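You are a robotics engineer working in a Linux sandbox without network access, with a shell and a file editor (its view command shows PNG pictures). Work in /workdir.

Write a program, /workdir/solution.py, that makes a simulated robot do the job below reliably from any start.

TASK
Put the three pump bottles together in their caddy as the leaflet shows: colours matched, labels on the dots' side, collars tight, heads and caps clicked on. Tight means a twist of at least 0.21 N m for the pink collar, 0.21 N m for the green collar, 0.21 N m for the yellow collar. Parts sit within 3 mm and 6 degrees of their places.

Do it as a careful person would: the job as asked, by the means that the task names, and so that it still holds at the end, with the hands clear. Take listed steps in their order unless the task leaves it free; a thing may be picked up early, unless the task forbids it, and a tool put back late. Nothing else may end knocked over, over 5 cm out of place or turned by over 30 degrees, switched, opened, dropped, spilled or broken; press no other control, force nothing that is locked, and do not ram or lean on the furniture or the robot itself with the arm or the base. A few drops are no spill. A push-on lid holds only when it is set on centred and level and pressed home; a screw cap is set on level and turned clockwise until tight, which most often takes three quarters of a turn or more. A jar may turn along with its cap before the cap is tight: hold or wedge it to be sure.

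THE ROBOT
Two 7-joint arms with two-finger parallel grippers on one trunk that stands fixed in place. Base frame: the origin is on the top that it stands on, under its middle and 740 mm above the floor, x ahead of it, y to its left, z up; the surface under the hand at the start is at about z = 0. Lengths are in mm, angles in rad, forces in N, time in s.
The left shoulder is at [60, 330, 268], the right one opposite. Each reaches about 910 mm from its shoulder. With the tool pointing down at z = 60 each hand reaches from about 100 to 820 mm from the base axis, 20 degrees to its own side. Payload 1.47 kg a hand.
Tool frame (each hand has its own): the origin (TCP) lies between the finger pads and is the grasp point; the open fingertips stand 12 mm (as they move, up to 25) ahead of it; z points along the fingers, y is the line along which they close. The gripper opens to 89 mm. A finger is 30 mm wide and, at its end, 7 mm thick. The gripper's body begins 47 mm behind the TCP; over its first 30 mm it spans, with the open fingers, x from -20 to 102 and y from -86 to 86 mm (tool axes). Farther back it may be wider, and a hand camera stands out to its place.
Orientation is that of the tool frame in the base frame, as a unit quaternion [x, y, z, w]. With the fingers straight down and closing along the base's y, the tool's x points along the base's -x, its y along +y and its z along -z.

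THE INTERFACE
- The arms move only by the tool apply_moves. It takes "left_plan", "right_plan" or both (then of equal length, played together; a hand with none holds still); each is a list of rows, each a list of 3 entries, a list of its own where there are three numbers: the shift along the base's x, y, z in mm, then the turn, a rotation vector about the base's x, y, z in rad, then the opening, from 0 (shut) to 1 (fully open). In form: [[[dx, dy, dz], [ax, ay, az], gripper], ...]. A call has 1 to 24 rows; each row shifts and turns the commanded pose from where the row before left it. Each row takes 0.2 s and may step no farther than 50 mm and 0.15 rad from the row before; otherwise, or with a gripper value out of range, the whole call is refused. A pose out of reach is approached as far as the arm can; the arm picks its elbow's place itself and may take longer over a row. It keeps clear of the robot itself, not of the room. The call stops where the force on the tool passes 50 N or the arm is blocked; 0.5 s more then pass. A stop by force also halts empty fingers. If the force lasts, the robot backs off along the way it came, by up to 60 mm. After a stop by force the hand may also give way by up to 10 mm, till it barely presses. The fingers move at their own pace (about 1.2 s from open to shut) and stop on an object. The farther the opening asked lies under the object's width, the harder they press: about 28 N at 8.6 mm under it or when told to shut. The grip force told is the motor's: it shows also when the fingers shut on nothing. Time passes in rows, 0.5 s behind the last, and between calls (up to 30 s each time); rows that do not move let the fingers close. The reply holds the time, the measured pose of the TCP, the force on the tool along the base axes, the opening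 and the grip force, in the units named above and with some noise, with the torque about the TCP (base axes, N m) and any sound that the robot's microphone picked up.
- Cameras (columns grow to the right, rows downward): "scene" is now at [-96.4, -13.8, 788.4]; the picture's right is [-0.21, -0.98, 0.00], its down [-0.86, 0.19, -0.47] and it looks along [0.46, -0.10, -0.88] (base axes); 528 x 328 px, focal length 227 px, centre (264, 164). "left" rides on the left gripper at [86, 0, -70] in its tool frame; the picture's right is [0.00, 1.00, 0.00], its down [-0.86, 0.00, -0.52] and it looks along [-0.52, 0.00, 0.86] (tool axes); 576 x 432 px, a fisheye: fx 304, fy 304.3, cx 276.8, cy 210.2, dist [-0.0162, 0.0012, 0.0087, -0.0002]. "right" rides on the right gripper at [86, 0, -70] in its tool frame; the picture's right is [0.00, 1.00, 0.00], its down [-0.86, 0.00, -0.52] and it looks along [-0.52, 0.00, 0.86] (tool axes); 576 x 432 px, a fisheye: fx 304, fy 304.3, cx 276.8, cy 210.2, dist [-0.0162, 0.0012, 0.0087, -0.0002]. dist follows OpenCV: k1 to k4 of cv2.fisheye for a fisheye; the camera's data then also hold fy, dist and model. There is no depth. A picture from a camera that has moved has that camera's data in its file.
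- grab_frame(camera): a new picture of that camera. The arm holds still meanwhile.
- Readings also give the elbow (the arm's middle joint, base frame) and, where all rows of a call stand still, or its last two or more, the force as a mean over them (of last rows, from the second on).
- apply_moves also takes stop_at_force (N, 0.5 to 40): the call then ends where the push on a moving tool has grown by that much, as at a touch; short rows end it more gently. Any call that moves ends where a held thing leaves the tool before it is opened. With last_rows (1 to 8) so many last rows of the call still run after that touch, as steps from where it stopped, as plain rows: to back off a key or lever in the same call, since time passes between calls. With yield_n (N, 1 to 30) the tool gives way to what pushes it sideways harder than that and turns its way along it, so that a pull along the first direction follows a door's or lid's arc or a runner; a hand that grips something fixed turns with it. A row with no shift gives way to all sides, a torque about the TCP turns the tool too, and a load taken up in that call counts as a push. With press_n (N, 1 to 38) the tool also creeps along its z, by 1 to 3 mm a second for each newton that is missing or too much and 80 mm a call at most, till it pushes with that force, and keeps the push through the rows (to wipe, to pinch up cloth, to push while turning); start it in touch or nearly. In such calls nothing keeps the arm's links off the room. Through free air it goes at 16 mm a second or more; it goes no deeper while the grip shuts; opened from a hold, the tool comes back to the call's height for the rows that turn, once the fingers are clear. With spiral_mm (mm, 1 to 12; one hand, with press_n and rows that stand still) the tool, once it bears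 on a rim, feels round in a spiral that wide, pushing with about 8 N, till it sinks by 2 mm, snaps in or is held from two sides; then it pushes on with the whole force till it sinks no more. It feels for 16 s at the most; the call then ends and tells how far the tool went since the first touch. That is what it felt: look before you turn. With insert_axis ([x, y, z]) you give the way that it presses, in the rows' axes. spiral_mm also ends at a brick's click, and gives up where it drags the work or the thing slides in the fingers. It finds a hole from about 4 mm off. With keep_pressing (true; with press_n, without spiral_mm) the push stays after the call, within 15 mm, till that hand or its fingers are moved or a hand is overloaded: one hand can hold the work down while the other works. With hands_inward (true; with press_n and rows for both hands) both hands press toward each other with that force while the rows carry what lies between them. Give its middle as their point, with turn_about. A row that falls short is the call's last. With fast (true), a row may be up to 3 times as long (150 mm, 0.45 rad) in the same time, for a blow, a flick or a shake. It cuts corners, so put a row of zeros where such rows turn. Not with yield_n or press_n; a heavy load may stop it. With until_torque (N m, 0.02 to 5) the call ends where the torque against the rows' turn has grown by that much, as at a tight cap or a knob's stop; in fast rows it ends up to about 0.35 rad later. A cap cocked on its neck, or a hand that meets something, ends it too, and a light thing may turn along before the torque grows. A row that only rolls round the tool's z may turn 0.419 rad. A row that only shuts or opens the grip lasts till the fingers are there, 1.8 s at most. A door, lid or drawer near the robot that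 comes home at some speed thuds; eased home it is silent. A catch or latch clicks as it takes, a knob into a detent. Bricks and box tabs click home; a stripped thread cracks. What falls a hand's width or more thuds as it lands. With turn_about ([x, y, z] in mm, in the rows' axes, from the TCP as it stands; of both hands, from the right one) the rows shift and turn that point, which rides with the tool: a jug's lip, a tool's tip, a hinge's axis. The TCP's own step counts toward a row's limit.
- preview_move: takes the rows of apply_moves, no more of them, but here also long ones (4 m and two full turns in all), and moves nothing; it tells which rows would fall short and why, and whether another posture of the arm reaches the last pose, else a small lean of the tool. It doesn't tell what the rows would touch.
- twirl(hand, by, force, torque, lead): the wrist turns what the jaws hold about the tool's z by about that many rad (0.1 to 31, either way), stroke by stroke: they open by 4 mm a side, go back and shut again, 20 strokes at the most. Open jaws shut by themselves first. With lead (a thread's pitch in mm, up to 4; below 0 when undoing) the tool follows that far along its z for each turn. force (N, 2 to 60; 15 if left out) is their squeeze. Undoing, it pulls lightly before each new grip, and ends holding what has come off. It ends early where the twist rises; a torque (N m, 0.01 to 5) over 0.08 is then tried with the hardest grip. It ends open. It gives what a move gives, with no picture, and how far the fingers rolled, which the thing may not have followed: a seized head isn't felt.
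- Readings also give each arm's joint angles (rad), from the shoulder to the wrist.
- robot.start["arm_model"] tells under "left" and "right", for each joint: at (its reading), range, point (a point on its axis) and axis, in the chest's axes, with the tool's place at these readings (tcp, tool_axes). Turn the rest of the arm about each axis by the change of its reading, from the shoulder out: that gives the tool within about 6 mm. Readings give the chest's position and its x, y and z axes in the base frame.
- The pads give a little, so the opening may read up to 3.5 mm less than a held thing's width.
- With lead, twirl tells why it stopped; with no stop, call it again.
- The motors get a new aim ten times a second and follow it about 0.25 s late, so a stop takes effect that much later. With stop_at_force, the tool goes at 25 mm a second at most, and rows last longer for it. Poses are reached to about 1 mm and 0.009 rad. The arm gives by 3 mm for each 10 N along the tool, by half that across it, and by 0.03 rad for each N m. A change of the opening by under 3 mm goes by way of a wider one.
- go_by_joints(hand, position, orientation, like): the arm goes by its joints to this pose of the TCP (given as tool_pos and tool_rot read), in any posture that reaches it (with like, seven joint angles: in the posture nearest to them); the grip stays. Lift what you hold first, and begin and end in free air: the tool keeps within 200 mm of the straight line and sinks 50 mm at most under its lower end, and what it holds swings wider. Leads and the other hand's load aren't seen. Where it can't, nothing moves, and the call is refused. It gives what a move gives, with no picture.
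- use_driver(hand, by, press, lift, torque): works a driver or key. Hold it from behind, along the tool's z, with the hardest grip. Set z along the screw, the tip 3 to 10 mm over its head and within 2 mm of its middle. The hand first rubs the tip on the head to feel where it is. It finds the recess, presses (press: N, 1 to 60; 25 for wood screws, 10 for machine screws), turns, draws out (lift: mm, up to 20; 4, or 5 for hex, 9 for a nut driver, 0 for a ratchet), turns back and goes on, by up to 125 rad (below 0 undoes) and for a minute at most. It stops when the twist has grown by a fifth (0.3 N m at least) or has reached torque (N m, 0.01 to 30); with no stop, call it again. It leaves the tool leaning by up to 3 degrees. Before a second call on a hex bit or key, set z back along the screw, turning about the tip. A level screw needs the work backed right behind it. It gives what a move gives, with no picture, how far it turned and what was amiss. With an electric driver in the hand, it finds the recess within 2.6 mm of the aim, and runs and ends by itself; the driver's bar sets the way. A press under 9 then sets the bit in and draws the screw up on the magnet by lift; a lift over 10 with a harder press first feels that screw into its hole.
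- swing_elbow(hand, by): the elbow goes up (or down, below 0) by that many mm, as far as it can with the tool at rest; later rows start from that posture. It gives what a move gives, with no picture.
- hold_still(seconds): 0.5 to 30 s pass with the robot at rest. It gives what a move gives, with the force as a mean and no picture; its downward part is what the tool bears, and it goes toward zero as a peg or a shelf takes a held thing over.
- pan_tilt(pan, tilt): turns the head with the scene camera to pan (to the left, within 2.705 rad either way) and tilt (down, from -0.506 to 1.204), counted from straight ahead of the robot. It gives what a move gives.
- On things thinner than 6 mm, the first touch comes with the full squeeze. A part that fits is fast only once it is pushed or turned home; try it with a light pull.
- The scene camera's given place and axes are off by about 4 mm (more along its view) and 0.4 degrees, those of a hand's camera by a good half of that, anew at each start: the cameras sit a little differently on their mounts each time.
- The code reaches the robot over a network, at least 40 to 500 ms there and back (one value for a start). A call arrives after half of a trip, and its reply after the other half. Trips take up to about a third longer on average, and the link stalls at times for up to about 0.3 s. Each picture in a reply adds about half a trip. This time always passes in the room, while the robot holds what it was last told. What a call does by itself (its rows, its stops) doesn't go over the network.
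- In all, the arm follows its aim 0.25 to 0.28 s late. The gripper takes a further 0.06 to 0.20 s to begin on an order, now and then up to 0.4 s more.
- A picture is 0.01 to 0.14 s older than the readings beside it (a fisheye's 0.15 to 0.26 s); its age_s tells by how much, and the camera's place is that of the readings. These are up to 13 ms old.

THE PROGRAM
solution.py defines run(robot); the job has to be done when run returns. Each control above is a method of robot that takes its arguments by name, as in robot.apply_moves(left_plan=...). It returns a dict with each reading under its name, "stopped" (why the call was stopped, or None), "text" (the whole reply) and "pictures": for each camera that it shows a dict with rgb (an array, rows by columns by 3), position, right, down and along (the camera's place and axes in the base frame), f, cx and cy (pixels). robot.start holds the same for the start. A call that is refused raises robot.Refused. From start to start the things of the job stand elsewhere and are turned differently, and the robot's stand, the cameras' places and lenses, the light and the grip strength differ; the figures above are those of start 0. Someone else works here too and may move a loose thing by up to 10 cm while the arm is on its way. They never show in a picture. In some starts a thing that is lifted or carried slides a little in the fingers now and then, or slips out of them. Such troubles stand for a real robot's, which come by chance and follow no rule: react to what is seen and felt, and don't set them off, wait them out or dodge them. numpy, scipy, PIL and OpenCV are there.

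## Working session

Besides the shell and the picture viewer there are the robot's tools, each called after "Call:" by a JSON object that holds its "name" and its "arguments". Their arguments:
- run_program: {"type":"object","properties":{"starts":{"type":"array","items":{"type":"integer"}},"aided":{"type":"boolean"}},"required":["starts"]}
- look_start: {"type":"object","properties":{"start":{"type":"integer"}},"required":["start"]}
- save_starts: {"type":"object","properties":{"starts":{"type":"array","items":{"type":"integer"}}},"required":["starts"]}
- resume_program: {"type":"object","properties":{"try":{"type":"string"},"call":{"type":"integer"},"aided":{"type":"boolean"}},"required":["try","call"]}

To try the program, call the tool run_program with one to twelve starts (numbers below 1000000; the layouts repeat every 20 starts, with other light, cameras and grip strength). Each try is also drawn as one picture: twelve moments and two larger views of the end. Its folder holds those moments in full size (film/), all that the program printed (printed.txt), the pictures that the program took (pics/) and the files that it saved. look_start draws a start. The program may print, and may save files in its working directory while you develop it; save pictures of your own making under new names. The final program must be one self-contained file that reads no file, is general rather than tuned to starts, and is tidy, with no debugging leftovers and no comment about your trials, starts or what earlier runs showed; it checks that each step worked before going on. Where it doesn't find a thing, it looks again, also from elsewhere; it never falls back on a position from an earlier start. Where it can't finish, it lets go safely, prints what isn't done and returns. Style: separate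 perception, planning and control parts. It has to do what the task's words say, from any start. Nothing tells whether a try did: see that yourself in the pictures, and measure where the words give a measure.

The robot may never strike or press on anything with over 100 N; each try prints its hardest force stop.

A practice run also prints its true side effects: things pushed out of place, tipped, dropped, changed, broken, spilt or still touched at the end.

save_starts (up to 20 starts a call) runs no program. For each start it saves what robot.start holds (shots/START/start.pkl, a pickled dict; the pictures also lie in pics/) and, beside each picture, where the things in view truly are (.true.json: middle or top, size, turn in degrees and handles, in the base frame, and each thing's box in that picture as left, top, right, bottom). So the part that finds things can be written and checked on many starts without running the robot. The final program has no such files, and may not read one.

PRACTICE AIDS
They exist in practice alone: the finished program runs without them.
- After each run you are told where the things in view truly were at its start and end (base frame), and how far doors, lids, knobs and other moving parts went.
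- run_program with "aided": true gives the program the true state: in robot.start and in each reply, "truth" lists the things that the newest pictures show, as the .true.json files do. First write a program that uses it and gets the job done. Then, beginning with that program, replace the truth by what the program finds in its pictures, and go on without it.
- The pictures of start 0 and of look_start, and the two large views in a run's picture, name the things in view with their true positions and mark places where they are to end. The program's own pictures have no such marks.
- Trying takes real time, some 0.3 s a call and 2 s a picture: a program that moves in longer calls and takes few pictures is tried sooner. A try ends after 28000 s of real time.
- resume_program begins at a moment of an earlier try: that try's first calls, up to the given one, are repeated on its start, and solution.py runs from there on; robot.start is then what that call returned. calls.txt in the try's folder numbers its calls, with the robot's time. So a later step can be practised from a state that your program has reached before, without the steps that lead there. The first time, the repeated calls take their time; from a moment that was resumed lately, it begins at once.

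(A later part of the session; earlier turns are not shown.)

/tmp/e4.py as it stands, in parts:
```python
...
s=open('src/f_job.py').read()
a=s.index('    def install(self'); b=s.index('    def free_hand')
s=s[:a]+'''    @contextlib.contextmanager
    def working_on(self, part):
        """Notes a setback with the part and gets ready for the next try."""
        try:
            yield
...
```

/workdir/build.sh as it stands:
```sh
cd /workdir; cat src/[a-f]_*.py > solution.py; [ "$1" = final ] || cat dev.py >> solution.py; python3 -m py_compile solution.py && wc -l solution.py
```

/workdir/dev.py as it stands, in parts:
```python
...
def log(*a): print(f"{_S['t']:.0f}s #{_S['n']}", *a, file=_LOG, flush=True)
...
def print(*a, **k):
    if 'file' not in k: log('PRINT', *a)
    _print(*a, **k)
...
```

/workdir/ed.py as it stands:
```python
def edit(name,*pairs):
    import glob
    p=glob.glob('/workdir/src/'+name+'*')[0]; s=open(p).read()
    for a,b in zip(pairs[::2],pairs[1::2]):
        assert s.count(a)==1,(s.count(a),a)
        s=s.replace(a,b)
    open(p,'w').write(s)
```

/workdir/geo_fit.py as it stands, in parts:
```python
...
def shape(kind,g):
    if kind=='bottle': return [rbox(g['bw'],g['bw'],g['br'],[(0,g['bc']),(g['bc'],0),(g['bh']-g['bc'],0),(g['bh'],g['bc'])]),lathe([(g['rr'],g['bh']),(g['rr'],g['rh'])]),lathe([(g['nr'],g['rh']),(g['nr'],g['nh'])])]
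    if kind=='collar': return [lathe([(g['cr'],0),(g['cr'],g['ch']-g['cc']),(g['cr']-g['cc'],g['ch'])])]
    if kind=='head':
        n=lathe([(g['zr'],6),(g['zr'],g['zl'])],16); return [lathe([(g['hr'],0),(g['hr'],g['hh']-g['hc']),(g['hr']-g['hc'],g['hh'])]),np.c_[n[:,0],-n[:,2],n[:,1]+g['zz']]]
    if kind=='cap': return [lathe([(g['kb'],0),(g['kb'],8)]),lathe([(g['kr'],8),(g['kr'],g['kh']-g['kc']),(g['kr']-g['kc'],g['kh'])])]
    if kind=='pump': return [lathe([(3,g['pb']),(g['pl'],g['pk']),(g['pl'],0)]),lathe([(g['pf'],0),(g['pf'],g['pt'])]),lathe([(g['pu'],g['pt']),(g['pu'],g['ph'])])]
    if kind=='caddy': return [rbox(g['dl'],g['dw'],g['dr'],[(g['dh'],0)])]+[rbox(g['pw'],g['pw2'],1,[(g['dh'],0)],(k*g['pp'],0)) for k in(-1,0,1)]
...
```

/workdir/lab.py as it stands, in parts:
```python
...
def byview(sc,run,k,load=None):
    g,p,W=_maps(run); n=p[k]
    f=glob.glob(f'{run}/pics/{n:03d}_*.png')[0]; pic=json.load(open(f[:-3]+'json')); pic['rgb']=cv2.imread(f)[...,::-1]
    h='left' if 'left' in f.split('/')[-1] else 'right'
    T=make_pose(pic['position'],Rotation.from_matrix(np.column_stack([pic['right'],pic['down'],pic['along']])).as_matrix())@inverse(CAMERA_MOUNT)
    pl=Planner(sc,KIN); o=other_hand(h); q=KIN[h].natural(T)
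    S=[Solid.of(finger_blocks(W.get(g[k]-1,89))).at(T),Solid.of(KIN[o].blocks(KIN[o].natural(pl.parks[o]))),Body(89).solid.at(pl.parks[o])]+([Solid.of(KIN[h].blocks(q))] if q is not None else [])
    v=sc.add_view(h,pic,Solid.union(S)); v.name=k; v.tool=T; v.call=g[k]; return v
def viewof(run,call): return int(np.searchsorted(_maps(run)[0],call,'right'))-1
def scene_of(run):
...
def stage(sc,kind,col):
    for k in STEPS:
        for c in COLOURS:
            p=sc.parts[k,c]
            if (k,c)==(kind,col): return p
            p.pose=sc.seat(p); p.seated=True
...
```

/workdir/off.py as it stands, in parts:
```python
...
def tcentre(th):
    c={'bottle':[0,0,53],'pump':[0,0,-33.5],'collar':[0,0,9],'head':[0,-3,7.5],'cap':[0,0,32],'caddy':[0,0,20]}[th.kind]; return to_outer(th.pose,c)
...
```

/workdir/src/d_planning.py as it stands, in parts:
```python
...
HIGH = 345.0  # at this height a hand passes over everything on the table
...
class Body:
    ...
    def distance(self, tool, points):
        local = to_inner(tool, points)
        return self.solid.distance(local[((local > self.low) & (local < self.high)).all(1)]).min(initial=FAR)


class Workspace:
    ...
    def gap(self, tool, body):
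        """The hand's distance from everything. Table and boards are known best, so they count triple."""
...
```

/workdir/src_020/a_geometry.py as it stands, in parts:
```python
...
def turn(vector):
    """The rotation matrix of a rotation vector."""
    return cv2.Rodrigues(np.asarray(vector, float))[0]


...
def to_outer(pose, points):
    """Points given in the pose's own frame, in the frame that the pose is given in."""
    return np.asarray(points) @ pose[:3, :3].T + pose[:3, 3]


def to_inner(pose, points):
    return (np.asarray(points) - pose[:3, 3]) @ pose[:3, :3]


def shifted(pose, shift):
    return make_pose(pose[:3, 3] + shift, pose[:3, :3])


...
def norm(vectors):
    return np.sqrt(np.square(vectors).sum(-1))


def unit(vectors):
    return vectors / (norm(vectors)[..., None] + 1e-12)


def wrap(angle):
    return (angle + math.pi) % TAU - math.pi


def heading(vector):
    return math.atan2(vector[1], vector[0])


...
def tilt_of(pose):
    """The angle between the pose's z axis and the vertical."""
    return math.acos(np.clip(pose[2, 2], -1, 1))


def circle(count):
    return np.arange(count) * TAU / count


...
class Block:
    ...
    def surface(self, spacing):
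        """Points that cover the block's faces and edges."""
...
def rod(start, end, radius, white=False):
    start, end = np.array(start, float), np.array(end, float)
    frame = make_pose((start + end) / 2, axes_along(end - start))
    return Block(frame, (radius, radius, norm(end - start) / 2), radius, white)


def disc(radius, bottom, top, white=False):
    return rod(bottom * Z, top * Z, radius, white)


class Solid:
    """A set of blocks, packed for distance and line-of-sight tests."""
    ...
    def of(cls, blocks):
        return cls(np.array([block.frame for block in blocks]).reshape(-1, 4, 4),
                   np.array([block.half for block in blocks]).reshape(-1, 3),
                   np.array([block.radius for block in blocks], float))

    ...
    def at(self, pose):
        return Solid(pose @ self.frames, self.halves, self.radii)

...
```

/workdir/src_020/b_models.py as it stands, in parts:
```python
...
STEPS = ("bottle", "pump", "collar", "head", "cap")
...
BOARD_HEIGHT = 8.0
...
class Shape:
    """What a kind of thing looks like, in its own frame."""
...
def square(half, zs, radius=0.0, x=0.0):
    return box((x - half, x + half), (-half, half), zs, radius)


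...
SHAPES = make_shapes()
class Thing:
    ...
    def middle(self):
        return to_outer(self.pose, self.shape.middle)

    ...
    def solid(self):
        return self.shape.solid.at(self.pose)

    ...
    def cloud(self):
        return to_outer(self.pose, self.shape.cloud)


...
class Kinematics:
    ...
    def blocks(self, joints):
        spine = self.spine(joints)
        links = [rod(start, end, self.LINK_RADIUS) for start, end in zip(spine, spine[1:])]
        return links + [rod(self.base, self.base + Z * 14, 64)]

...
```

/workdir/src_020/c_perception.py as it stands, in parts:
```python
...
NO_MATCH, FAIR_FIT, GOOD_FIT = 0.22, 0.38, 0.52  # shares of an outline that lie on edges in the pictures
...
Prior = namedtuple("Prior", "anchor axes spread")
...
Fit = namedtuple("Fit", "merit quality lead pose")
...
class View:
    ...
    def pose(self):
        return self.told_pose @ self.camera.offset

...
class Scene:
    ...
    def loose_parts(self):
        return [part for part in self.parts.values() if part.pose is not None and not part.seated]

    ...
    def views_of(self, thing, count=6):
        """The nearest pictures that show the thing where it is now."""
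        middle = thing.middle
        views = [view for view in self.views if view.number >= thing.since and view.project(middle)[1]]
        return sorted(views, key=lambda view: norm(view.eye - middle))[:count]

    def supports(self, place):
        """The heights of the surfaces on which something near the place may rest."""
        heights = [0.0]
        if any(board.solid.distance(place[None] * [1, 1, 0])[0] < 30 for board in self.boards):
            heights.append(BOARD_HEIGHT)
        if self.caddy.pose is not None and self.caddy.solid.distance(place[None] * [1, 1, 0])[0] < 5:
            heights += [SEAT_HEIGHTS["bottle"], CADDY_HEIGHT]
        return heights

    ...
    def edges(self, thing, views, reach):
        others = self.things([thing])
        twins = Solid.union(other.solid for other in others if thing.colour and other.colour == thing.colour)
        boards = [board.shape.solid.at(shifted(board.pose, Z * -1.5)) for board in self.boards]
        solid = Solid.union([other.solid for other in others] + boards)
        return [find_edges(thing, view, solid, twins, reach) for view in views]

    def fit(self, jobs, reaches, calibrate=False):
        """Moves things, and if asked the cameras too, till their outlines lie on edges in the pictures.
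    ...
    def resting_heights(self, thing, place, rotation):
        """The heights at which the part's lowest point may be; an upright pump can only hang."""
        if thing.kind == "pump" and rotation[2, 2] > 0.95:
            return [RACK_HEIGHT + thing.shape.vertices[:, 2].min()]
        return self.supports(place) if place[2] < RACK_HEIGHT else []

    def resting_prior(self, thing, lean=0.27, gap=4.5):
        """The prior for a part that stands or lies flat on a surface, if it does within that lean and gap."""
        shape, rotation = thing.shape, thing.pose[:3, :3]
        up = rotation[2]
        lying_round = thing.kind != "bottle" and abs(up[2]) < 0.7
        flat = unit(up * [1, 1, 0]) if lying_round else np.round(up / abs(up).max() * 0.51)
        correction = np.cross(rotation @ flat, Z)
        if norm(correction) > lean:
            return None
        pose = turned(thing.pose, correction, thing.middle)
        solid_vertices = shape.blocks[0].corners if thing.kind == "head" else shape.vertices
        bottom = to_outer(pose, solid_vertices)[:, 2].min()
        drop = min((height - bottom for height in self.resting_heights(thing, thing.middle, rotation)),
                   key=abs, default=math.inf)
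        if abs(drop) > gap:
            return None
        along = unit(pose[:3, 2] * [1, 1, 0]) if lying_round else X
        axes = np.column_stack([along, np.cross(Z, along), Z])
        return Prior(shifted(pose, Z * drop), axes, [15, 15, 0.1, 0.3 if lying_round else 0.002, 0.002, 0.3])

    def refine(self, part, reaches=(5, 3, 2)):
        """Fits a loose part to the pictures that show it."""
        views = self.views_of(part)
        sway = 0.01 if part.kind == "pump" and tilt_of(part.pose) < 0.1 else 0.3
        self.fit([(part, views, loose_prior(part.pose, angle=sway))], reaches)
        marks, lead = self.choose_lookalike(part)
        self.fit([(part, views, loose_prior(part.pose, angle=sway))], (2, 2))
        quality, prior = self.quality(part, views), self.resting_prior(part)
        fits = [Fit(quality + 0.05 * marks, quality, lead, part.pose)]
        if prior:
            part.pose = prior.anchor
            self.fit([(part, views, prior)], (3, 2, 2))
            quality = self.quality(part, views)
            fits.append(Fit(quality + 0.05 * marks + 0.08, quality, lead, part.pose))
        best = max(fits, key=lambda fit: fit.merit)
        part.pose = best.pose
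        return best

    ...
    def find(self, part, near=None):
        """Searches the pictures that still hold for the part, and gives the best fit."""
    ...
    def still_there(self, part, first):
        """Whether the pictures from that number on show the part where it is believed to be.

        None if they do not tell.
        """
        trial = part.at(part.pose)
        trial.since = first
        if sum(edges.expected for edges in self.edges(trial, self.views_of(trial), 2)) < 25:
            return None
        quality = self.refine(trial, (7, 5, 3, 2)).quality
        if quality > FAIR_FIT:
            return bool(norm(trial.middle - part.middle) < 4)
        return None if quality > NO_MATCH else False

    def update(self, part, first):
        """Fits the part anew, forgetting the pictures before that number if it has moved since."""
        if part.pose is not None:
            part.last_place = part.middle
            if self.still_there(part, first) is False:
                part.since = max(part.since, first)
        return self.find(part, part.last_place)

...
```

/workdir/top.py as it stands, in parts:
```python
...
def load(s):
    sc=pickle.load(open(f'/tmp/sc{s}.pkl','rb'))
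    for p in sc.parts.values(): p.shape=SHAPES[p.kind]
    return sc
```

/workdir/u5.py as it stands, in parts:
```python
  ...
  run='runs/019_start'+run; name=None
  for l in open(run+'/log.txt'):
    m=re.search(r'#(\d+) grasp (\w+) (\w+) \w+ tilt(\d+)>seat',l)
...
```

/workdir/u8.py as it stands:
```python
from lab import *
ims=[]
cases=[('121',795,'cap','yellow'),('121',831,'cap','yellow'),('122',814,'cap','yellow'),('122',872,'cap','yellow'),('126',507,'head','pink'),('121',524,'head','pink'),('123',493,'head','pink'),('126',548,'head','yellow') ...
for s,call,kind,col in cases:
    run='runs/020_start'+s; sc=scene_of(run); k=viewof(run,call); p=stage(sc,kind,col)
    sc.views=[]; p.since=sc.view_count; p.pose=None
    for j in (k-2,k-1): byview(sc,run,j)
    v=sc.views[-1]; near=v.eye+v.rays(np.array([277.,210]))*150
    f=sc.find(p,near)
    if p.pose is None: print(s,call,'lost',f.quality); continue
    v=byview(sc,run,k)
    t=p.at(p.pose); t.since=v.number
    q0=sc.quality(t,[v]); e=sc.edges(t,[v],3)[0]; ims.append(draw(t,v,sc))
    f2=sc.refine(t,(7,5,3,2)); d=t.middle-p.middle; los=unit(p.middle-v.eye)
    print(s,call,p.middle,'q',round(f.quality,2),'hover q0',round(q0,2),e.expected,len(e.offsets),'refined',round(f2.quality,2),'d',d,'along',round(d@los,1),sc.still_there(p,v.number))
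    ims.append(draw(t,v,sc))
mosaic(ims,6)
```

View /workdir/v/a.png

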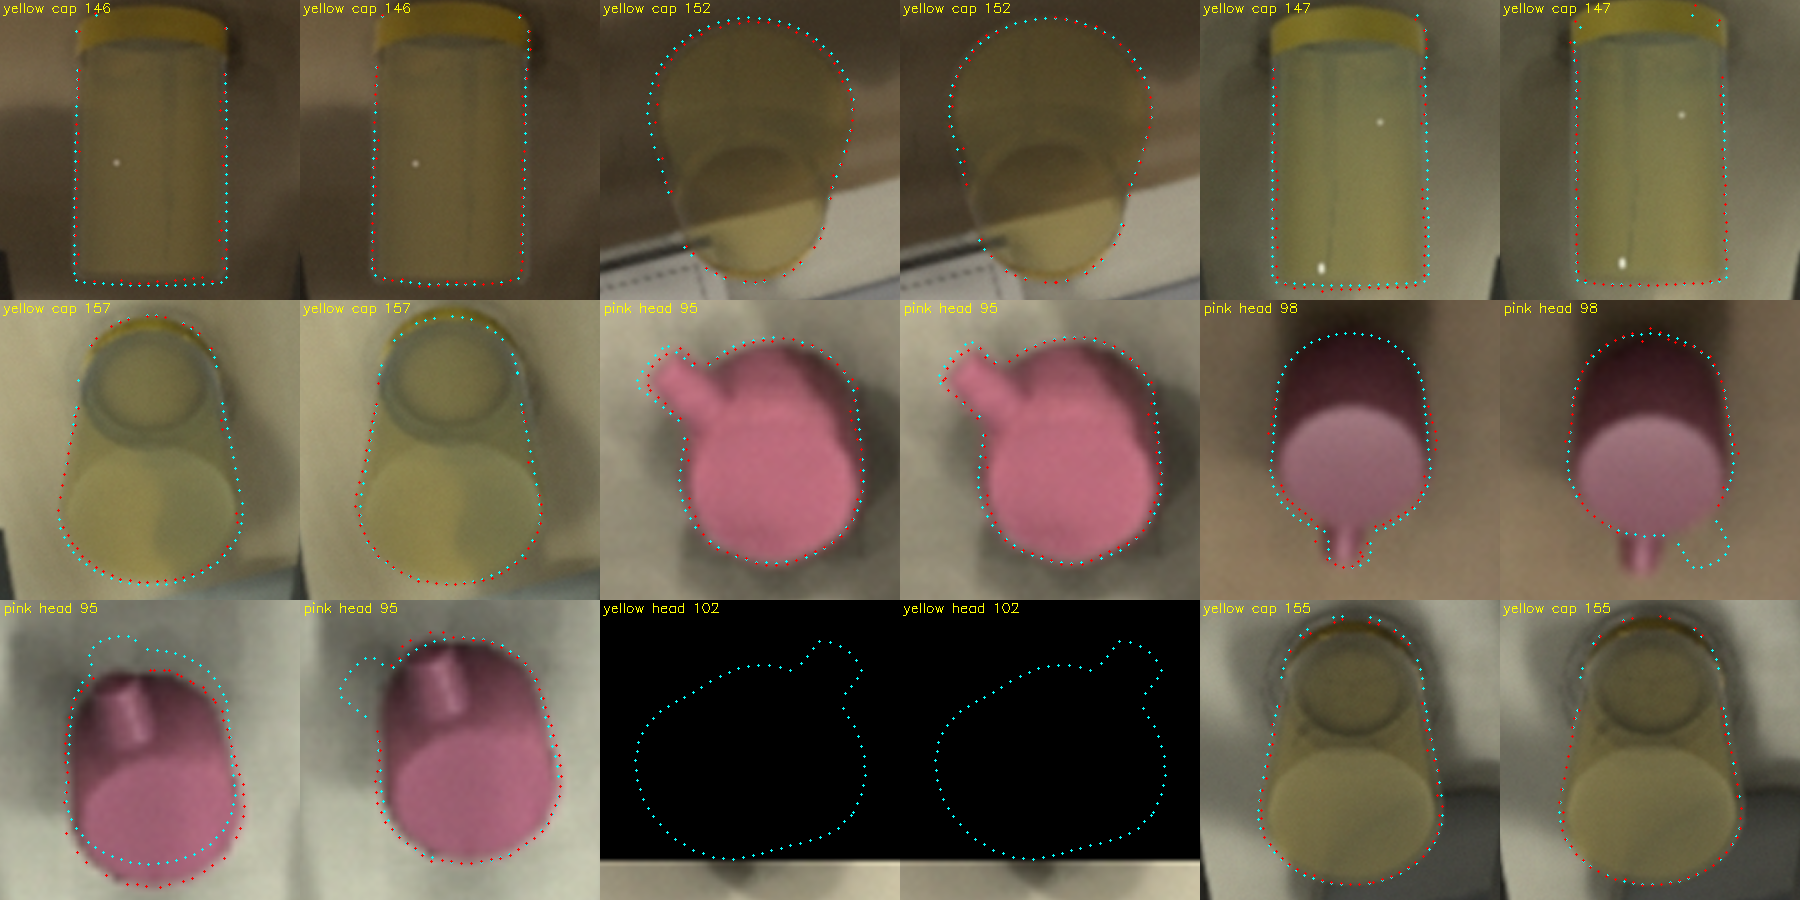

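```bash
cd /workdir; python3 - <<'E'
from ed import edit
edit('c_', '''        heights = [0.0]
        if any(board.solid.distance(place[None] * [1, 1, 0])[0] < 30 for board in self.boards):
            heights.append(BOARD_HEIGHT)
        if self.caddy.pose''', '''        outside = min(((abs(to_inner(board.pose, place)) - board.shape.blocks[0].half)[:2].max()
                       for board in self.boards), default=math.inf)
        heights = [0.0] * int(outside > -30) + [BOARD_HEIGHT] * int(outside < 30)
        if self.caddy.pose''',
'''        """The prior for a part that stands or lies flat on a surface, if it does within that lean and gap."""''',
'''        """The prior for a part that stands or lies flat on a surface, if it is within that lean and gap over one."""''',
'''        drop = min((height - bottom for height in self.resting_heights(thing, thing.middle, rotation)),
                   key=abs, default=math.inf)
        if abs(drop) > gap:
            return None
''', '''        rise = min((height - bottom for height in self.resting_heights(thing, thing.middle, rotation)),
                   key=abs, default=math.inf)
        if not -gap < rise < 3 * gap:
            return None
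''',
'''        return Prior(shifted(pose, Z * drop), axes,''', '''        return Prior(shifted(pose, Z * rise), axes,''',
'''        quality, prior = self.quality(part, views), self.resting_prior(part)
        fits = [Fit(quality + 0.05 * marks, quality, lead, part.pose)]
        if prior:
            part.pose = prior.anchor
''', '''        sunk = min(self.supports(part.middle)) - to_outer(part.pose, part.shape.vertices)[:, 2].min()
        quality, prior = self.quality(part, views) - 0.04 * max(sunk - 2, 0), self.resting_prior(part)
        fits = [Fit(quality + 0.05 * marks, quality, lead, part.pose)]
        if prior and views:
            sight = sum(unit(view.eye - part.middle) for view in views)
            rise = part.at(prior.anchor).middle[2] - part.middle[2]
            part.pose = shifted(prior.anchor, sight * [1, 1, 0] * rise / sight[2])
''',
'''        if sum(edges.expected for edges in self.edges(trial, self.views_of(trial), 2)) < 25:
            return None
        quality = self.refine(trial, (7, 5, 3, 2)).quality
        if quality > FAIR_FIT:
            return bool(norm(trial.middle - part.middle) < 4)
''', '''        views = self.views_of(trial)
        if sum(edges.expected for edges in self.edges(trial, views, 2)) < 25:
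            return None
        self.refine(trial, (7, 5, 3, 2))
        quality = self.quality(trial, views)
        if quality > FAIR_FIT:
            return all(norm(np.cross(trial.middle - part.middle, unit(view.eye - part.middle))) < 4 for view in views)
''')
E
python3 u8.py; cat t4.py | head -30; cat top.py
```

```text
121 795 [374.33 230.5   27.99] q 0.92 hover q0 0.41 69 54 refined 0.37 d [ 1.56  1.13 -0.65] along 1.1 None
121 831 [374.44 230.48  27.66] q 0.93 hover q0 0.46 61 57 refined 0.68 d [ 6.41  1.32 -1.92] along 6.8 True
122 814 [308.2  249.48  27.89] q 0.71 hover q0 0.25 69 58 refined 0.46 d [-0.11  1.12 -0.07] along -0.2 True
122 872 [310.3  250.29  39.94] q 0.65 hover q0 0.41 66 50 refined 0.47 d [ 0.28  0.57 -0.01] along -0.3 True
126 507 [ 577.44 -259.04    7.5 ] q 0.73 hover q0 0.71 74 69 refined 0.76 d [ 0.15 -0.09 -0.02] along 0.1 True
121 524 [ 338.05 -334.31   15.49] q 0.77 hover q0 0.39 47 38 refined 0.59 d [ 0.45 -3.1   3.08] along -4.3 True
123 493 [205.51 -38.25   7.47] q 0.61 hover q0 0.63 70 69 refined 0.67 d [-0.82 -0.46  0.05] along -0.6 True
126 548 [273.05 -84.66   7.5 ] q 0.61 hover q0 0.0 0 0 refined 0.0 d [0. 0. 0.] along 0.0 None
125 898 [96.48 13.17 31.97] q 0.56 hover q0 0.48 65 56 refined 0.67 d [-2.07  0.49 -2.6 ] along 3.3 True
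137 758 lost 0.059528348261794525
from off import *
for s in map(int,sys.argv[1:]):
    sc=pickle.load(open(f'/tmp/sc{s}.pkl','rb')); 
    for p in sc.parts.values():
        p.shape=SHAPES[p.kind]
        if tilt_of(p.pose)<.3 and tilt_of(p.pose)>0.001: 
            m=p.middle; p.pose=make_pose([m[0],m[1],min((0,8,116),key=lambda z:abs(z-p.pose[2,3]))],turn(Z*heading(p.pose[:3,0])))
    pl=Planner(sc,KIN); out=[]; t0=time.time()
    for k in STEPS:
        for c in COLOURS:
            p=sc.parts[k,c]
            for step in range(3):
                t=time.time(); L=next(pl.looks(pl.hands_for(p.middle)[0],p.middle,(25,105),lambda a:0),None); t1=time.time(); r=pl.grasp(p); dt=time.time()-t1
                if r is None: out.append(f'{p.name}: NONE {dt:.0f}s'); break
                h,g=r; tool=p.pose@inverse(g.hold); sp=pl.workspace(h,[p]); gap=sp.gap(tool,Body(g.opening))
                if L is None or g.attitude is not None or gap<5 or dt>2 or tool_tilt(tool)>.05 or t1-t>1: out.append(f'{p.name} {h[0]} tilt{np.degrees(tool_tilt(tool)):.0f}>{"seat" if g.attitude is None else round(np.degrees(tool_tilt(g.attitude)))} gap{gap:.1f} op{g.opening:.0f} {dt:.1f}s look {L and int(L[0][2,3])} {t1-t:.1f}s')
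                if g.attitude is None: break
                q=sp.route_from_entry(backed_off(tool,standoff(p,g)),Body(g.opening)).joints; lifted=shifted(tool,Z*lift_height(p)); q=sp.trace(q,sweep(backed_off(tool,standoff(p,g)),tool)+sweep(tool,lifted),Body(g.opening),1)
                p.pose=pl.delivery(sp,q,lifted,p,g).goal
                if tilt_of(p.pose)<.7: p.pose=make_pose([*p.middle[:2],0 if p.cloud[:,2].min()<4 else 8],turn(Z*heading(p.pose[:3,0])))
            p.pose=sc.seat(p); p.seated=True
    print(s,f'{time.time()-t0:.0f}s',*out,sep='\n    ',flush=True)
from off import *
COL={'pink':(160,90,255),'green':(60,200,60),'yellow':(0,220,240),None:(130,130,130),'wood':(120,160,200)}
def top(sc,centre=(360,-100),span=1300,px=800,tools=()):
    im=np.full((px,px,3),40,np.uint8); k=px/span
    f=lambda P:np.column_stack([px/2-(P[:,1]-centre[1])*k,px/2-(P[:,0]-centre[0])*k]).round().astype(np.int32)
    for th in sc.boards+sorted(sc.things(),key=lambda t:t.middle[2]):
        for b in th.shape.blocks:
            h=cv2.convexHull(f(to_outer(th.pose,b.vertices())))
            cv2.fillConvexPoly(im,h,COL[th.colour] if th.kind!='cap' else tuple(int(c*.5+120) for c in COL[th.colour])); cv2.polylines(im,[h],True,(0,0,0))
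        if th.kind in('caddy','bottle'): p=f(to_outer(th.pose,np.array([[0,-38 if th.kind=='caddy' else -23,50]])))[0]; cv2.circle(im,tuple(map(int,p)),3,(255,255,255),-1)
    for a in KIN.values(): cv2.circle(im,tuple(map(int,f(a.base[None])[0])),int(64*k),(200,200,200),1)
    for T,op in tools:
        for b in finger_blocks(op)+HAND_BODY+HAND_CAMERA: cv2.polylines(im,[cv2.convexHull(f(to_outer(T,b.vertices())))],True,(255,255,0))
    return im
def load(s):
    sc=pickle.load(open(f'/tmp/sc{s}.pkl','rb'))
    for p in sc.parts.values(): p.shape=SHAPES[p.kind]
    return sc
```

```bash
cd /workdir; cat > u9.py <<'E'
from lab import *
for run in sorted(glob.glob('runs/020_*'))[int(sys.argv[1])::2]:
    sc0=scene_of(run); L=open(run+'/log.txt').read().split('\n'); last=None; seen=set()
    for l in L:
        m=re.match(r'\d+s #(\d+) grasp (\w+) (\w+) ',l)
        if m: last=(int(m[1]),m[2],m[3])
        m=re.match(r'\d+s #(\d+) pick ',l)
        if m and last[2]=='cap' and last[1] not in seen:
            seen.add(last[1]); sc=scene_of(run); p=stage(sc,'cap',last[1]); k=viewof(run,int(m[1])); place=p.middle
            sc.views=[]; p.since=sc.view_count
            for j in (k-2,k-1,k): byview(sc,run,j)
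            f=sc.find(p,place)
            if p.pose is None: print(run[-3:],p.name,'lost'); continue
            out=[]
            for v in sc.views:
                e=sc.edges(p,[v],3)[0]
                if len(e.offsets): out.append(f'{norm(v.eye-p.middle):.0f}mm {np.median(e.offsets/norm(e.normals)):+.2f} q{sc.quality(p,[v]):.2f}')
            print(run[-3:],p.name,f'tilt{np.degrees(tilt_of(p.pose)):.0f} z{p.cloud[:,2].min():.1f}',*out,sep=' | ',flush=True)
E
python3 u9.py 0 > /tmp/a0.txt 2>&1 & python3 u9.py 1 > /tmp/a1.txt 2>&1; wait; cat /tmp/a0.txt /tmp/a1.txt
```

```text
120 | pink cap | tilt0 z-0.2 | 341mm -0.29 q0.85 | 286mm -0.35 q0.80 | 171mm -0.18 q0.75
120 | green cap | tilt0 z-0.3 | 227mm -0.36 q0.63 | 194mm -0.08 q0.81 | 169mm -0.18 q0.71
120 | yellow cap | tilt0 z-0.2 | 216mm -0.23 q0.71 | 194mm -0.02 q0.83 | 167mm -0.08 q0.69
122 | pink cap | tilt0 z-0.4 | 217mm -0.32 q0.70 | 189mm +0.00 q0.80 | 167mm -0.21 q0.71
122 | green cap | tilt0 z-0.3 | 216mm -0.16 q0.75 | 190mm +0.06 q0.81 | 166mm -0.27 q0.70
122 | yellow cap | tilt90 z-0.3 | 229mm -0.23 q0.80 | 203mm -0.32 q0.74 | 162mm -0.20 q0.74
124 | pink cap | tilt0 z7.7 | 208mm -0.18 q0.69 | 180mm +0.22 q0.73 | 164mm -0.03 q0.70
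124 | green cap | tilt0 z-0.2 | 214mm -0.26 q0.75 | 188mm +0.11 q0.83 | 166mm -0.16 q0.76
124 | yellow cap | tilt0 z7.7 | 208mm -0.31 q0.69 | 180mm +0.25 q0.62 | 165mm -0.25 q0.73
126 | pink cap | tilt1 z6.5 | 213mm -0.16 q0.66 | 187mm +0.27 q0.69 | 170mm +0.01 q0.82
126 | green cap | tilt1 z6.4 | 211mm -0.24 q0.81 | 187mm +0.12 q0.84 | 170mm -0.13 q0.80
126 | yellow cap | tilt90 z-0.0 | 230mm -0.20 q0.83 | 202mm -0.24 q0.78 | 177mm -0.18 q0.68
132 | pink cap | tilt0 z-0.2 | 213mm -0.33 q0.62 | 187mm +0.14 q0.79 | 162mm +0.00 q0.62
132 | green cap | tilt1 z-1.6 | 216mm -0.12 q0.84 | 187mm +0.23 q0.74 | 164mm -0.09 q0.73
132 | yellow cap | tilt0 z-0.3 | 212mm -0.36 q0.73 | 189mm +0.17 q0.76 | 164mm -0.22 q0.67
137 | pink cap | tilt1 z-1.9 | 219mm -0.05 q0.65 | 192mm +0.03 q0.55 | 167mm -0.18 q0.61
137 | green cap | tilt0 z-1.6 | 220mm -0.27 q0.81 | 191mm +0.18 q0.78 | 169mm -0.02 q0.83
137 | yellow cap | tilt0 z-0.2 | 275mm -0.35 q0.78 | 237mm -0.21 q0.79 | 167mm -0.20 q0.70
121 | pink cap | tilt1 z-1.8 | 217mm -0.18 q0.75 | 192mm +0.21 q0.74 | 166mm +0.01 q0.82
121 | green cap | tilt0 z-1.5 | 217mm -0.20 q0.74 | 191mm +0.15 q0.64 | 167mm +0.02 q0.73
121 | yellow cap | tilt90 z-0.1 | 347mm -0.05 q0.91 | 292mm -0.26 q0.86 | 160mm -0.04 q0.67
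123 | pink cap | tilt0 z-0.3 | 244mm -0.26 q0.75 | 203mm -0.18 q0.62 | 167mm -0.37 q0.57
123 | green cap | tilt90 z-0.1 | 227mm -0.28 q0.77 | 201mm -0.25 q0.79 | 175mm -0.11 q0.82
123 | yellow cap | tilt1 z6.0 | 213mm -0.18 q0.77 | 185mm +0.22 q0.62 | 168mm +0.04 q0.74
125 | pink cap | tilt1 z-1.7 | 217mm -0.14 q0.87 | 190mm +0.12 q0.83 | 169mm +0.01 q0.86
125 | green cap | tilt1 z-1.6 | 220mm -0.22 q0.85 | 191mm +0.14 q0.87 | 169mm -0.02 q0.86
125 | yellow cap | tilt0 z-0.2 | 371mm -0.57 q0.43 | 332mm +0.04 q0.58 | 167mm -0.23 q0.73
127 | pink cap | tilt0 z-1.9 | 218mm -0.14 q0.83 | 195mm +0.11 q0.78 | 170mm +0.01 q0.84
127 | green cap | tilt0 z6.1 | 207mm -0.26 q0.80 | 182mm +0.20 q0.73 | 163mm +0.02 q0.80
127 | yellow cap | tilt0 z-0.3 | 213mm -0.20 q0.73 | 189mm +0.13 q0.81 | 164mm -0.19 q0.71
135 | pink cap | tilt0 z-0.2 | 209mm -0.28 q0.67 | 186mm +0.15 q0.78 | 164mm -0.20 q0.53
135 | green cap | tilt0 z-0.3 | 216mm -0.24 q0.70 | 187mm +0.08 q0.75 | 165mm -0.20 q0.70
135 | yellow cap | tilt0 z-0.2 | 214mm -0.20 q0.75 | 189mm +0.11 q0.78 | 164mm -0.20 q0.77
139 | pink cap | tilt0 z-1.4 | 251mm -0.26 q0.83 | 229mm +0.08 q0.78 | 166mm -0.00 q0.80
139 | green cap | tilt0 z-1.5 | 213mm -0.19 q0.81 | 188mm +0.21 q0.72 | 163mm -0.05 q0.82
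139 | yellow cap | tilt0 z7.7 | 206mm -0.39 q0.65 | 187mm +0.15 q0.68 | 168mm -0.29 q0.65
```

```bash
cd /workdir; cat > u10.py <<'E'
from lab import *
D=[]
if not os.path.exists('/tmp/capset.pkl'):
  for run in sorted(glob.glob('runs/020_*')):
    L=open(run+'/log.txt').read().split('\n'); last=None; seen=set()
    for l in L:
        m=re.match(r'\d+s #(\d+) grasp (\w+) (\w+) ',l)
        if m: last=(int(m[1]),m[2],m[3])
        m=re.match(r'\d+s #(\d+) pick ',l)
        if m and last[2]=='cap' and last[1] not in seen:
            seen.add(last[1]); sc=scene_of(run); p=stage(sc,'cap',last[1]); k=viewof(run,int(m[1])); place=p.middle
            sc.views=[]; p.since=sc.view_count
            for j in (k-2,k-1,k): byview(sc,run,j)
            f=sc.find(p,place)
            if p.pose is not None: D.append((sc,p))
  pickle.dump(D,open('/tmp/capset.pkl','wb'))
D=pickle.load(open('/tmp/capset.pkl','rb'))
for r,h,R in [(19.3,64,20),(19.0,64,20),(19.3,63,20),(19.0,63,20),(19,62,20),(18.7,63,20),(18.7,62,20),(19.0,63,19.6),(19.0,63,20.4)]:
    sh=Shape([disc(r,0,h),disc(R,0,8)],tint=0.2,flips=True,marks=SHAPES['cap'].marks); Q=[]
    for sc,p in D:
        p.shape=SHAPES['cap']; pr=sc.resting_prior(p); t=p.at(pr.anchor); t.shape=sh
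        sc.fit([(t,sc.views,pr)],(4,3,2,2)); Q.append((sc.quality(t,sc.views),sc.quality(t,sc.views[-1:]),tilt_of(t.pose)>1))
    Q=np.array(Q); print(r,h,R,'up',Q[Q[:,2]==0].mean(0)[:2],'lying',Q[Q[:,2]==1].mean(0)[:2],'min',Q.min(0)[:2],flush=True)
E
python3 u10.py
```

```text
19.3 64 20 up [0.73 0.64] lying [0.82 0.72] min [0.51 0.28]
19.0 64 20 up [0.72 0.68] lying [0.83 0.71] min [0.57 0.45]
19.3 63 20 up [0.8  0.78] lying [0.82 0.75] min [0.62 0.55]
19.0 63 20 up [0.75 0.74] lying [0.84 0.72] min [0.6  0.59]
19 62 20 up [0.72 0.69] lying [0.82 0.69] min [0.56 0.53]
18.7 63 20 up [0.68 0.68] lying [0.81 0.67] min [0.55 0.54]
18.7 62 20 up [0.64 0.59] lying [0.76 0.61] min [0.5  0.44]
19.0 63 19.6 up [0.74 0.73] lying [0.86 0.7 ] min [0.6  0.53]
19.0 63 20.4 up [0.74 0.71] lying [0.81 0.69] min [0.62 0.53]
```

```bash
cd /workdir; cat > u11.py <<'E'
from lab import *
D=[]
if not os.path.exists('/tmp/headset.pkl'):
  for run in sorted(glob.glob('runs/020_*')):
    L=open(run+'/log.txt').read().split('\n'); last=None; seen=set()
    for l in L:
        m=re.match(r'\d+s #(\d+) grasp (\w+) (\w+) ',l)
        if m: last=(int(m[1]),m[2],m[3])
        m=re.match(r'\d+s #(\d+) pick ',l)
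        if m and last[2]=='head' and last[1] not in seen:
            seen.add(last[1]); sc=scene_of(run); p=stage(sc,'head',last[1]); k=viewof(run,int(m[1])-2); place=p.middle
            sc.views=[]; p.since=sc.view_count
            for j in (k-2,k-1,k): byview(sc,run,j)
            f=sc.find(p,place)
            if p.pose is not None and sc.resting_prior(p): D.append((sc,p))
  pickle.dump(D,open('/tmp/headset.pkl','wb'))
D=pickle.load(open('/tmp/headset.pkl','rb')); print(len(D))
def score(x):
    r,h,nz,nl,nr=x
    sh=Shape([disc(r,0,h),rod((0,-7,nz),(0,-nl,nz),nr)],spins=24,flips=True,marks=SHAPES['head'].marks); Q=[]
    for sc,p in D:
        p.shape=SHAPES['head']; pr=sc.resting_prior(p); t=p.at(pr.anchor); t.shape=sh
        sc.fit([(t,sc.views,pr)],(3,2,2)); Q.append((sc.quality(t,sc.views),sc.quality(t,sc.views[-1:])))
    return np.mean(Q,0)
x=np.array([8.5,15,10.5,14.7,2.4]); best=score(x); print(x,best)
for rnd in range(2):
  for i,st in enumerate([0.15,0.4,0.5,0.4,0.25]):
    for sg in (1,-1):
        while 1:
            y=x.copy(); y[i]+=sg*st/(1+rnd); s=score(y)
            if s[0]>best[0]+0.001: x,best=y,s; print(x,best,flush=True)
            else: break
E
python3 u11.py
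```

```text
36
[ 8.5 15.  10.5 14.7  2.4] [0.79 0.74]
[ 8.5 14.6 10.5 14.7  2.4] [0.79 0.75]
[ 8.5 14.6 11.  14.7  2.4] [0.8  0.77]
[ 8.5 14.6 11.5 14.7  2.4] [0.81 0.77]
[ 8.5 14.6 11.5 14.3  2.4] [0.81 0.77]
[ 8.57 14.6  11.5  14.3   2.4 ] [0.81 0.77]
[ 8.57 14.6  11.75 14.3   2.4 ] [0.81 0.77]
```

```bash
cd /workdir; ls shots | tr '\n' ' '; ls shots/3 shots/3/pics; cat > u12.py <<'E'
from lab import *
D=pickle.load(open('/tmp/headset.pkl','rb'))
T=[]
for f in glob.glob('shots/*/pics/*.true.json'):
    j=json.load(open(f)); j=j if isinstance(j,list) else j.get('things',j)
    T+=[t for t in j if 'pump head' in t['name']]
E=[]
for sc,p in D:
    c=[t for t in T if t['name'].startswith(p.colour) and norm(tcentre(p)-t['centre'])<2.5 and t['tilt']<5]
    if c and tilt_of(p.pose)<.3: E.append((sc,p,c[0]))
print(len(E))
for x in [(8.5,15,10.5,14.7,2.4),(8.5,15,11.5,14.4,2.4),(8.5,14.6,11.5,14.3,2.4),(8.5,15,12,14.4,2.4),(8.5,15,11,14.4,2.2)]:
    r,h,nz,nl,nr=x
    sh=Shape([disc(r,0,h),rod((0,-7,nz),(0,-nl,nz),nr)],spins=24,flips=True,marks=SHAPES['head'].marks); Q=[]
    for sc,p,tr in E:
        p.shape=SHAPES['head']; pr=sc.resting_prior(p); t=p.at(pr.anchor); t.shape=sh
        sc.fit([(t,sc.views,pr)],(3,2,2,2)); Q.append(np.degrees(wrap(heading(t.pose[:3,0])-np.radians(tr['yaw']))))
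    print(x,np.round(Q).astype(int),np.sqrt(np.mean(np.square(Q))).round(2),np.median(np.abs(Q)).round(2))
E
python3 u12.py
```

```text
0 1 10 11 12 13 14 15 16 17 18 19 2 3 4 5 6 7 8 9 shots/3:
pics
start.pkl

shots/3/pics:
000_left.json
000_left.png
000_left.true.json
000_right.json
000_right.png
000_right.true.json
000_scene.json
000_scene.png
000_scene.true.json
32
(8.5, 15, 10.5, 14.7, 2.4) [ 0  0  1 -2 -1  0  0 -1  1  1 -1  1 -1  1  3 -4 -1  0  1 -1 -3 -1 -1  0  1  1  2  1 -2 -1 -1  1] 1.42 0.74
(8.5, 15, 11.5, 14.4, 2.4) [ 0  0  0 -2 -1 -1  0  0  2  0 -1  0 -1 -2  2  0  0 -1 -1 -1 -2 -1  0  0  1  1 -1  1 -1  0  3  0] 1.12 0.64
(8.5, 14.6, 11.5, 14.3, 2.4) [ 0  0  0 -1 -1  0  0  0  2 -1  0  0  0 -2  2  0  0 -1  0 -1 -1 -2  0  0  1  0 -1  0 -1  0  3  0] 0.99 0.45
(8.5, 15, 12, 14.4, 2.4) [ 0  0  0 -1 -1 -1  0  0  3 -1  0  0  0 -4  2  1  0  0 -1 -1 -1 -1  0  0  1  0 -1  1 -2  1  5  0] 1.43 0.61
(8.5, 15, 11, 14.4, 2.2) [ 1  0  1 -2 -1  0  0  0  2  0 -1 -1 -1  0  2 -1 -1  0  0 -1 -2 -3  0  0  0  2  1  0 -3  0  2  0] 1.26 0.63
```

```bash
cd /workdir; python3 - <<'E'
from ed import edit
edit('b_','[[0, -y, 10.5] for y','[[0, -y, 11.5] for y',
'disc(8.5, 0, 15), rod((0, -7, 10.5), (0, -14.7, 10.5), 2.4)','disc(8.5, 0, 14.7), rod((0, -7, 11.5), (0, -14.3, 11.5), 2.4)',
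'disc(19.3, 0, 64)','disc(19.3, 0, 63)')
E
cat > u13.py <<'E'
from lab import *
kind=sys.argv[1]; D=[]; F=f'/tmp/{kind}set.pkl'
if not os.path.exists(F):
  for run in sorted(glob.glob('runs/020_*'))[:9]:
    L=open(run+'/log.txt').read().split('\n'); last=None; seen=set()
    for l in L:
        m=re.match(r'\d+s #(\d+) grasp (\w+) (\w+) ',l)
        if m: last=(int(m[1]),m[2],m[3])
        m=re.match(r'\d+s #(\d+) pick ',l)
        if m and last[2]==kind and last[1] not in seen:
            seen.add(last[1]); sc=scene_of(run); p=stage(sc,kind,last[1]); k=viewof(run,int(m[1])-2)
            if p.pose is None: continue
            place=p.middle
            sc.views=[]; p.since=sc.view_count
            for j in (k-2,k-1,k): byview(sc,run,j)
            f=sc.find(p,place)
            if p.pose is not None and sc.resting_prior(p): D.append((sc,p))
  pickle.dump(D,open(F,'wb'))
D=pickle.load(open(F,'rb')); print(kind,len(D))
def mk(x):
    if kind=='collar': return [disc(x[0],0,x[1])]
    if kind=='pump': return [disc(x[0],x[3],x[1]),disc(x[2],0,x[3]),disc(x[4],-x[5],0),disc(2.85,x[1],x[6],white=True),disc(2.0,-96,-x[5],white=True)]
    return [square(x[0],(0,x[1]),x[2]),disc(x[3],x[1],x[4]),disc(x[5],x[4],x[6])]
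def score(x):
    sh=Shape(mk(x)); Q=[]
    for sc,p in D:
        p.shape=SHAPES[kind]; pr=sc.resting_prior(p); t=p.at(pr.anchor); t.shape=sh
        sc.fit([(t,sc.views,pr)],(3,2,2)); Q.append((sc.quality(t,sc.views),sc.quality(t,sc.views[-1:])))
    return np.mean(Q,0)
x,steps={'collar':([15.55,18],[.15,.4]),'pump':([6.5,17,10.6,2.6,5.6,27,29],[.2,.5,.3,.5,.3,1,.5]),'bottle':([22.9,83,5,17.1,89,11.05,106],[.15,.5,1,.4,.5,.2,.4])}[kind]
x=np.array(x,float); best=score(x); print(x,best)
for i,st in enumerate(steps):
    for sg in (1,-1):
        while 1:
            y=x.copy(); y[i]+=sg*st; s=score(y)
            if s[0]>best[0]+0.002: x,best=y,s; print(x,best,flush=True)
            else: break
E
(python3 u13.py collar; python3 u13.py pump) > /tmp/a0.txt 2>&1 & python3 u13.py bottle > /tmp/a1.txt 2>&1; wait; cat /tmp/a0.txt /tmp/a1.txt
```

```text
collar 27
[15.55 18.  ] [0.83 0.76]
pump 27
[ 6.5 17.  10.6  2.6  5.6 27.  29. ] [0.72 0.57]
[ 6.5 17.5 10.6  2.6  5.6 27.  29. ] [0.72 0.58]
[ 6.5 17.5 10.6  3.1  5.6 27.  29. ] [0.73 0.58]
bottle 26
[ 22.9   83.     5.    17.1   89.    11.05 106.  ] [0.81 0.78]
[ 22.9   83.     6.    17.1   89.    11.05 106.  ] [0.81 0.79]
```

```bash
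cd /workdir; cat > u14.py <<'E'
from lab import *
runs=sorted(glob.glob('runs/020_*'))+[f'runs/019_start{s}' for s in (108,109,110,111,113,114,116,118)]
for run in runs[int(sys.argv[1])::2]:
    f='/tmp/u_'+run.split('/')[-1]+'.pkl'
    if os.path.exists(f): os.remove(f)
    t=time.time(); sc=scene_of(run); T={}
    for f in glob.glob(f'shots/{int(run[-3:])%20}/pics/*.true.json'):
        j=json.load(open(f)); j=j if isinstance(j,list) else j.get('things',j)
        T.update({t['name']:t for t in j})
    out=[]
    for p in sc.parts.values():
        if p.colour+' '+TN[p.kind] in T:
            e,bad=err(p,T)
            if bad: out.append(p.name+' '+e)
        elif p.pose is None: out.append(p.name+' LOST')
    print(run[-3:],f'{time.time()-t:.0f}s',len(T),*out,sep=' | ',flush=True)
E
python3 u14.py 0 > /tmp/a0.txt 2>&1 & python3 u14.py 1 > /tmp/a1.txt 2>&1; wait; cat /tmp/a0.txt /tmp/a1.txt
```

```text
120 | 15s | 16 | pink cap [-0.65  1.12 -1.2 ] tilt 0+180 yaw+0
122 | 15s | 16 | pink collar [-2.33  0.41 -0.02] tilt 0+0 yaw+0 | pink cap [-0.21 -0.32 -1.28] tilt 0+180 yaw+0
124 | 15s | 16 | yellow pump [ 0.33 -0.39  2.47] tilt 0+1 yaw+0 | pink collar [-0.85 -0.91  2.97] tilt 0+10 yaw+0
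126 | 18s | 16 | green head [-0.65 -2.1  -0.08] tilt 90+1 yaw+0
132 | 18s | 16
137 | 20s | 16
108 | 21s | 16 | yellow bottle [-1.    0.05 -0.11] tilt 0+0 yaw-91
110 | 19s | 16 | pink pump [0.97 0.62 2.25] tilt 0+0 yaw+0 | yellow head [-0.33 -2.05 -2.08] tilt 90+0 yaw+0
113 | 20s | 16 | pink pump [-0.88  0.19  2.35] tilt 0+1 yaw+0 | yellow head [ 0.94 -5.01 -0.45] tilt 0+0 yaw-159
116 | 19s | 16 | pink head [-1.    0.04  0.55] tilt 0+17 yaw-8 | green head [-0.95 -0.3  -0.41] tilt 0+16 yaw+1
121 | 15s | 16
123 | 14s | 16 | pink cap [ 2.07  0.98 -0.01] tilt 0+0 yaw+0
125 | 14s | 16
127 | 17s | 16 | pink head [ 0.32 -1.41 -2.63] tilt 0+90 yaw+43
135 | 17s | 16 | yellow bottle [-0.93 -0.5  -0.06] tilt 0+0 yaw-90
139 | 18s | 16 | yellow collar [ 0.63 -0.91  1.6 ] tilt 26+7 yaw+0 | yellow head [-2.92  2.15  3.43] tilt 0+90 yaw-92
109 | 20s | 16 | green head [-1.37 -0.89  3.35] tilt 0+90 yaw-130
111 | 19s | 16 | pink head [-0.74  0.38 -0.51] tilt 0+0 yaw-16
114 | 19s | 16
118 | 19s | 16
```

```bash
cd /workdir; awk 'length>120 {print FILENAME":"FNR": "$0}' src/*.py; python3 -m pyflakes --version 2>/dev/null; cat src/[a-f]_*.py > /tmp/all.py; python3 - <<'E'
import ast,re,collections
s=open('/tmp/all.py').read(); t=ast.parse(s)
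names=set()
for n in ast.walk(t):
    if isinstance(n,(ast.FunctionDef,ast.ClassDef)): names.add(n.name)
    if isinstance(n,ast.Name) and isinstance(n.ctx,ast.Store): names.add(n.id)
    if isinstance(n,ast.Attribute) and isinstance(n.ctx,ast.Store): names.add(n.attr)
for n in sorted(names):
    if len(re.findall(r'\b'+n+r'\b',s))<2: print('unused',n)
for f in ast.walk(t):
    if isinstance(f,ast.FunctionDef):
        st={n.id for n in ast.walk(f) if isinstance(n,ast.Name) and isinstance(n.ctx,ast.Store)}|{a.arg for a in f.args.args}
        ld={n.id for n in ast.walk(f) if isinstance(n,ast.Name) and isinstance(n.ctx,ast.Load)}
        if st-ld-{'_','self'}: print(f.name,st-ld-{'_','self'})
E
```

```text
src/c_perception.py:239:     for tilts, ways in [([25, 47, 68], circle(24))] + [([90], ways) for ways in circle(24).reshape(2, 4, 3).swapaxes(0, 1)]:
src/d_planning.py:147:         return Solid.of(blocks), np.vstack([block.surface(27) for block in blocks] + [block.corners for block in blocks])
src/d_planning.py:376:                    for looking in circle(16) for height in np.arange(lowest, HIGH + 1, 35) for extra in (0, 50, 100, 150)]
src/f_job.py:190:             if part.pose is None or part.kind not in STEPS[2:] or self.scene.caddy.solid.distance(part.cloud).min() > 90:
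unused run
outline {'index'}
```

```bash
cd /workdir; python3 - <<'E'
from ed import edit
edit('c_','''    groups = [[turn(Z * spin) for spin in spins]]
    for tilts, ways in [([25, 47, 68], circle(24))] + [([90], ways) for ways in circle(24).reshape(2, 4, 3).swapaxes(0, 1)]:
''','''    groups = [[turn(Z * spin) for spin in spins]]
    sectors = circle(24).reshape(2, 4, 3).swapaxes(0, 1)
    for tilts, ways in [([25, 47, 68], circle(24))] + [([90], sector) for sector in sectors]:
''',
'''    for index, (block, vertices) in enumerate(zip(shape.contours, shape.contour_vertices)):''','''    for block, vertices in zip(shape.contours, shape.contour_vertices):''')
edit('d_','''        return Solid.of(blocks), np.vstack([block.surface(27) for block in blocks] + [block.corners for block in blocks])
''','''        return Solid.of(blocks), np.vstack([np.vstack([block.surface(27), block.corners]) for block in blocks])
''',
'''                   for looking in circle(16) for height in np.arange(lowest, HIGH + 1, 35) for extra in (0, 50, 100, 150)]
''','''                   for looking in circle(16) for height in np.arange(lowest, HIGH + 1, 35)
                   for extra in (0, 50, 100, 150)]
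''')
edit('f_','''        for part in self.scene.loose_parts() * 2:
            if part.pose is None or part.kind not in STEPS[2:] or self.scene.caddy.solid.distance(part.cloud).min() > 90:
''','''        caddy = self.scene.caddy
        for part in self.scene.loose_parts() * 2:
            if part.pose is None or part.kind not in STEPS[2:] or caddy.solid.distance(part.cloud).min() > 90:
''')
E
sed -i "s/^        s.out = None if.*/        s.out = None; s.note('start', {}, s.start)/" dev.py; sh build.sh; rm -rf src_021; cp -r src src_021
```

```text
2715 solution.py
```

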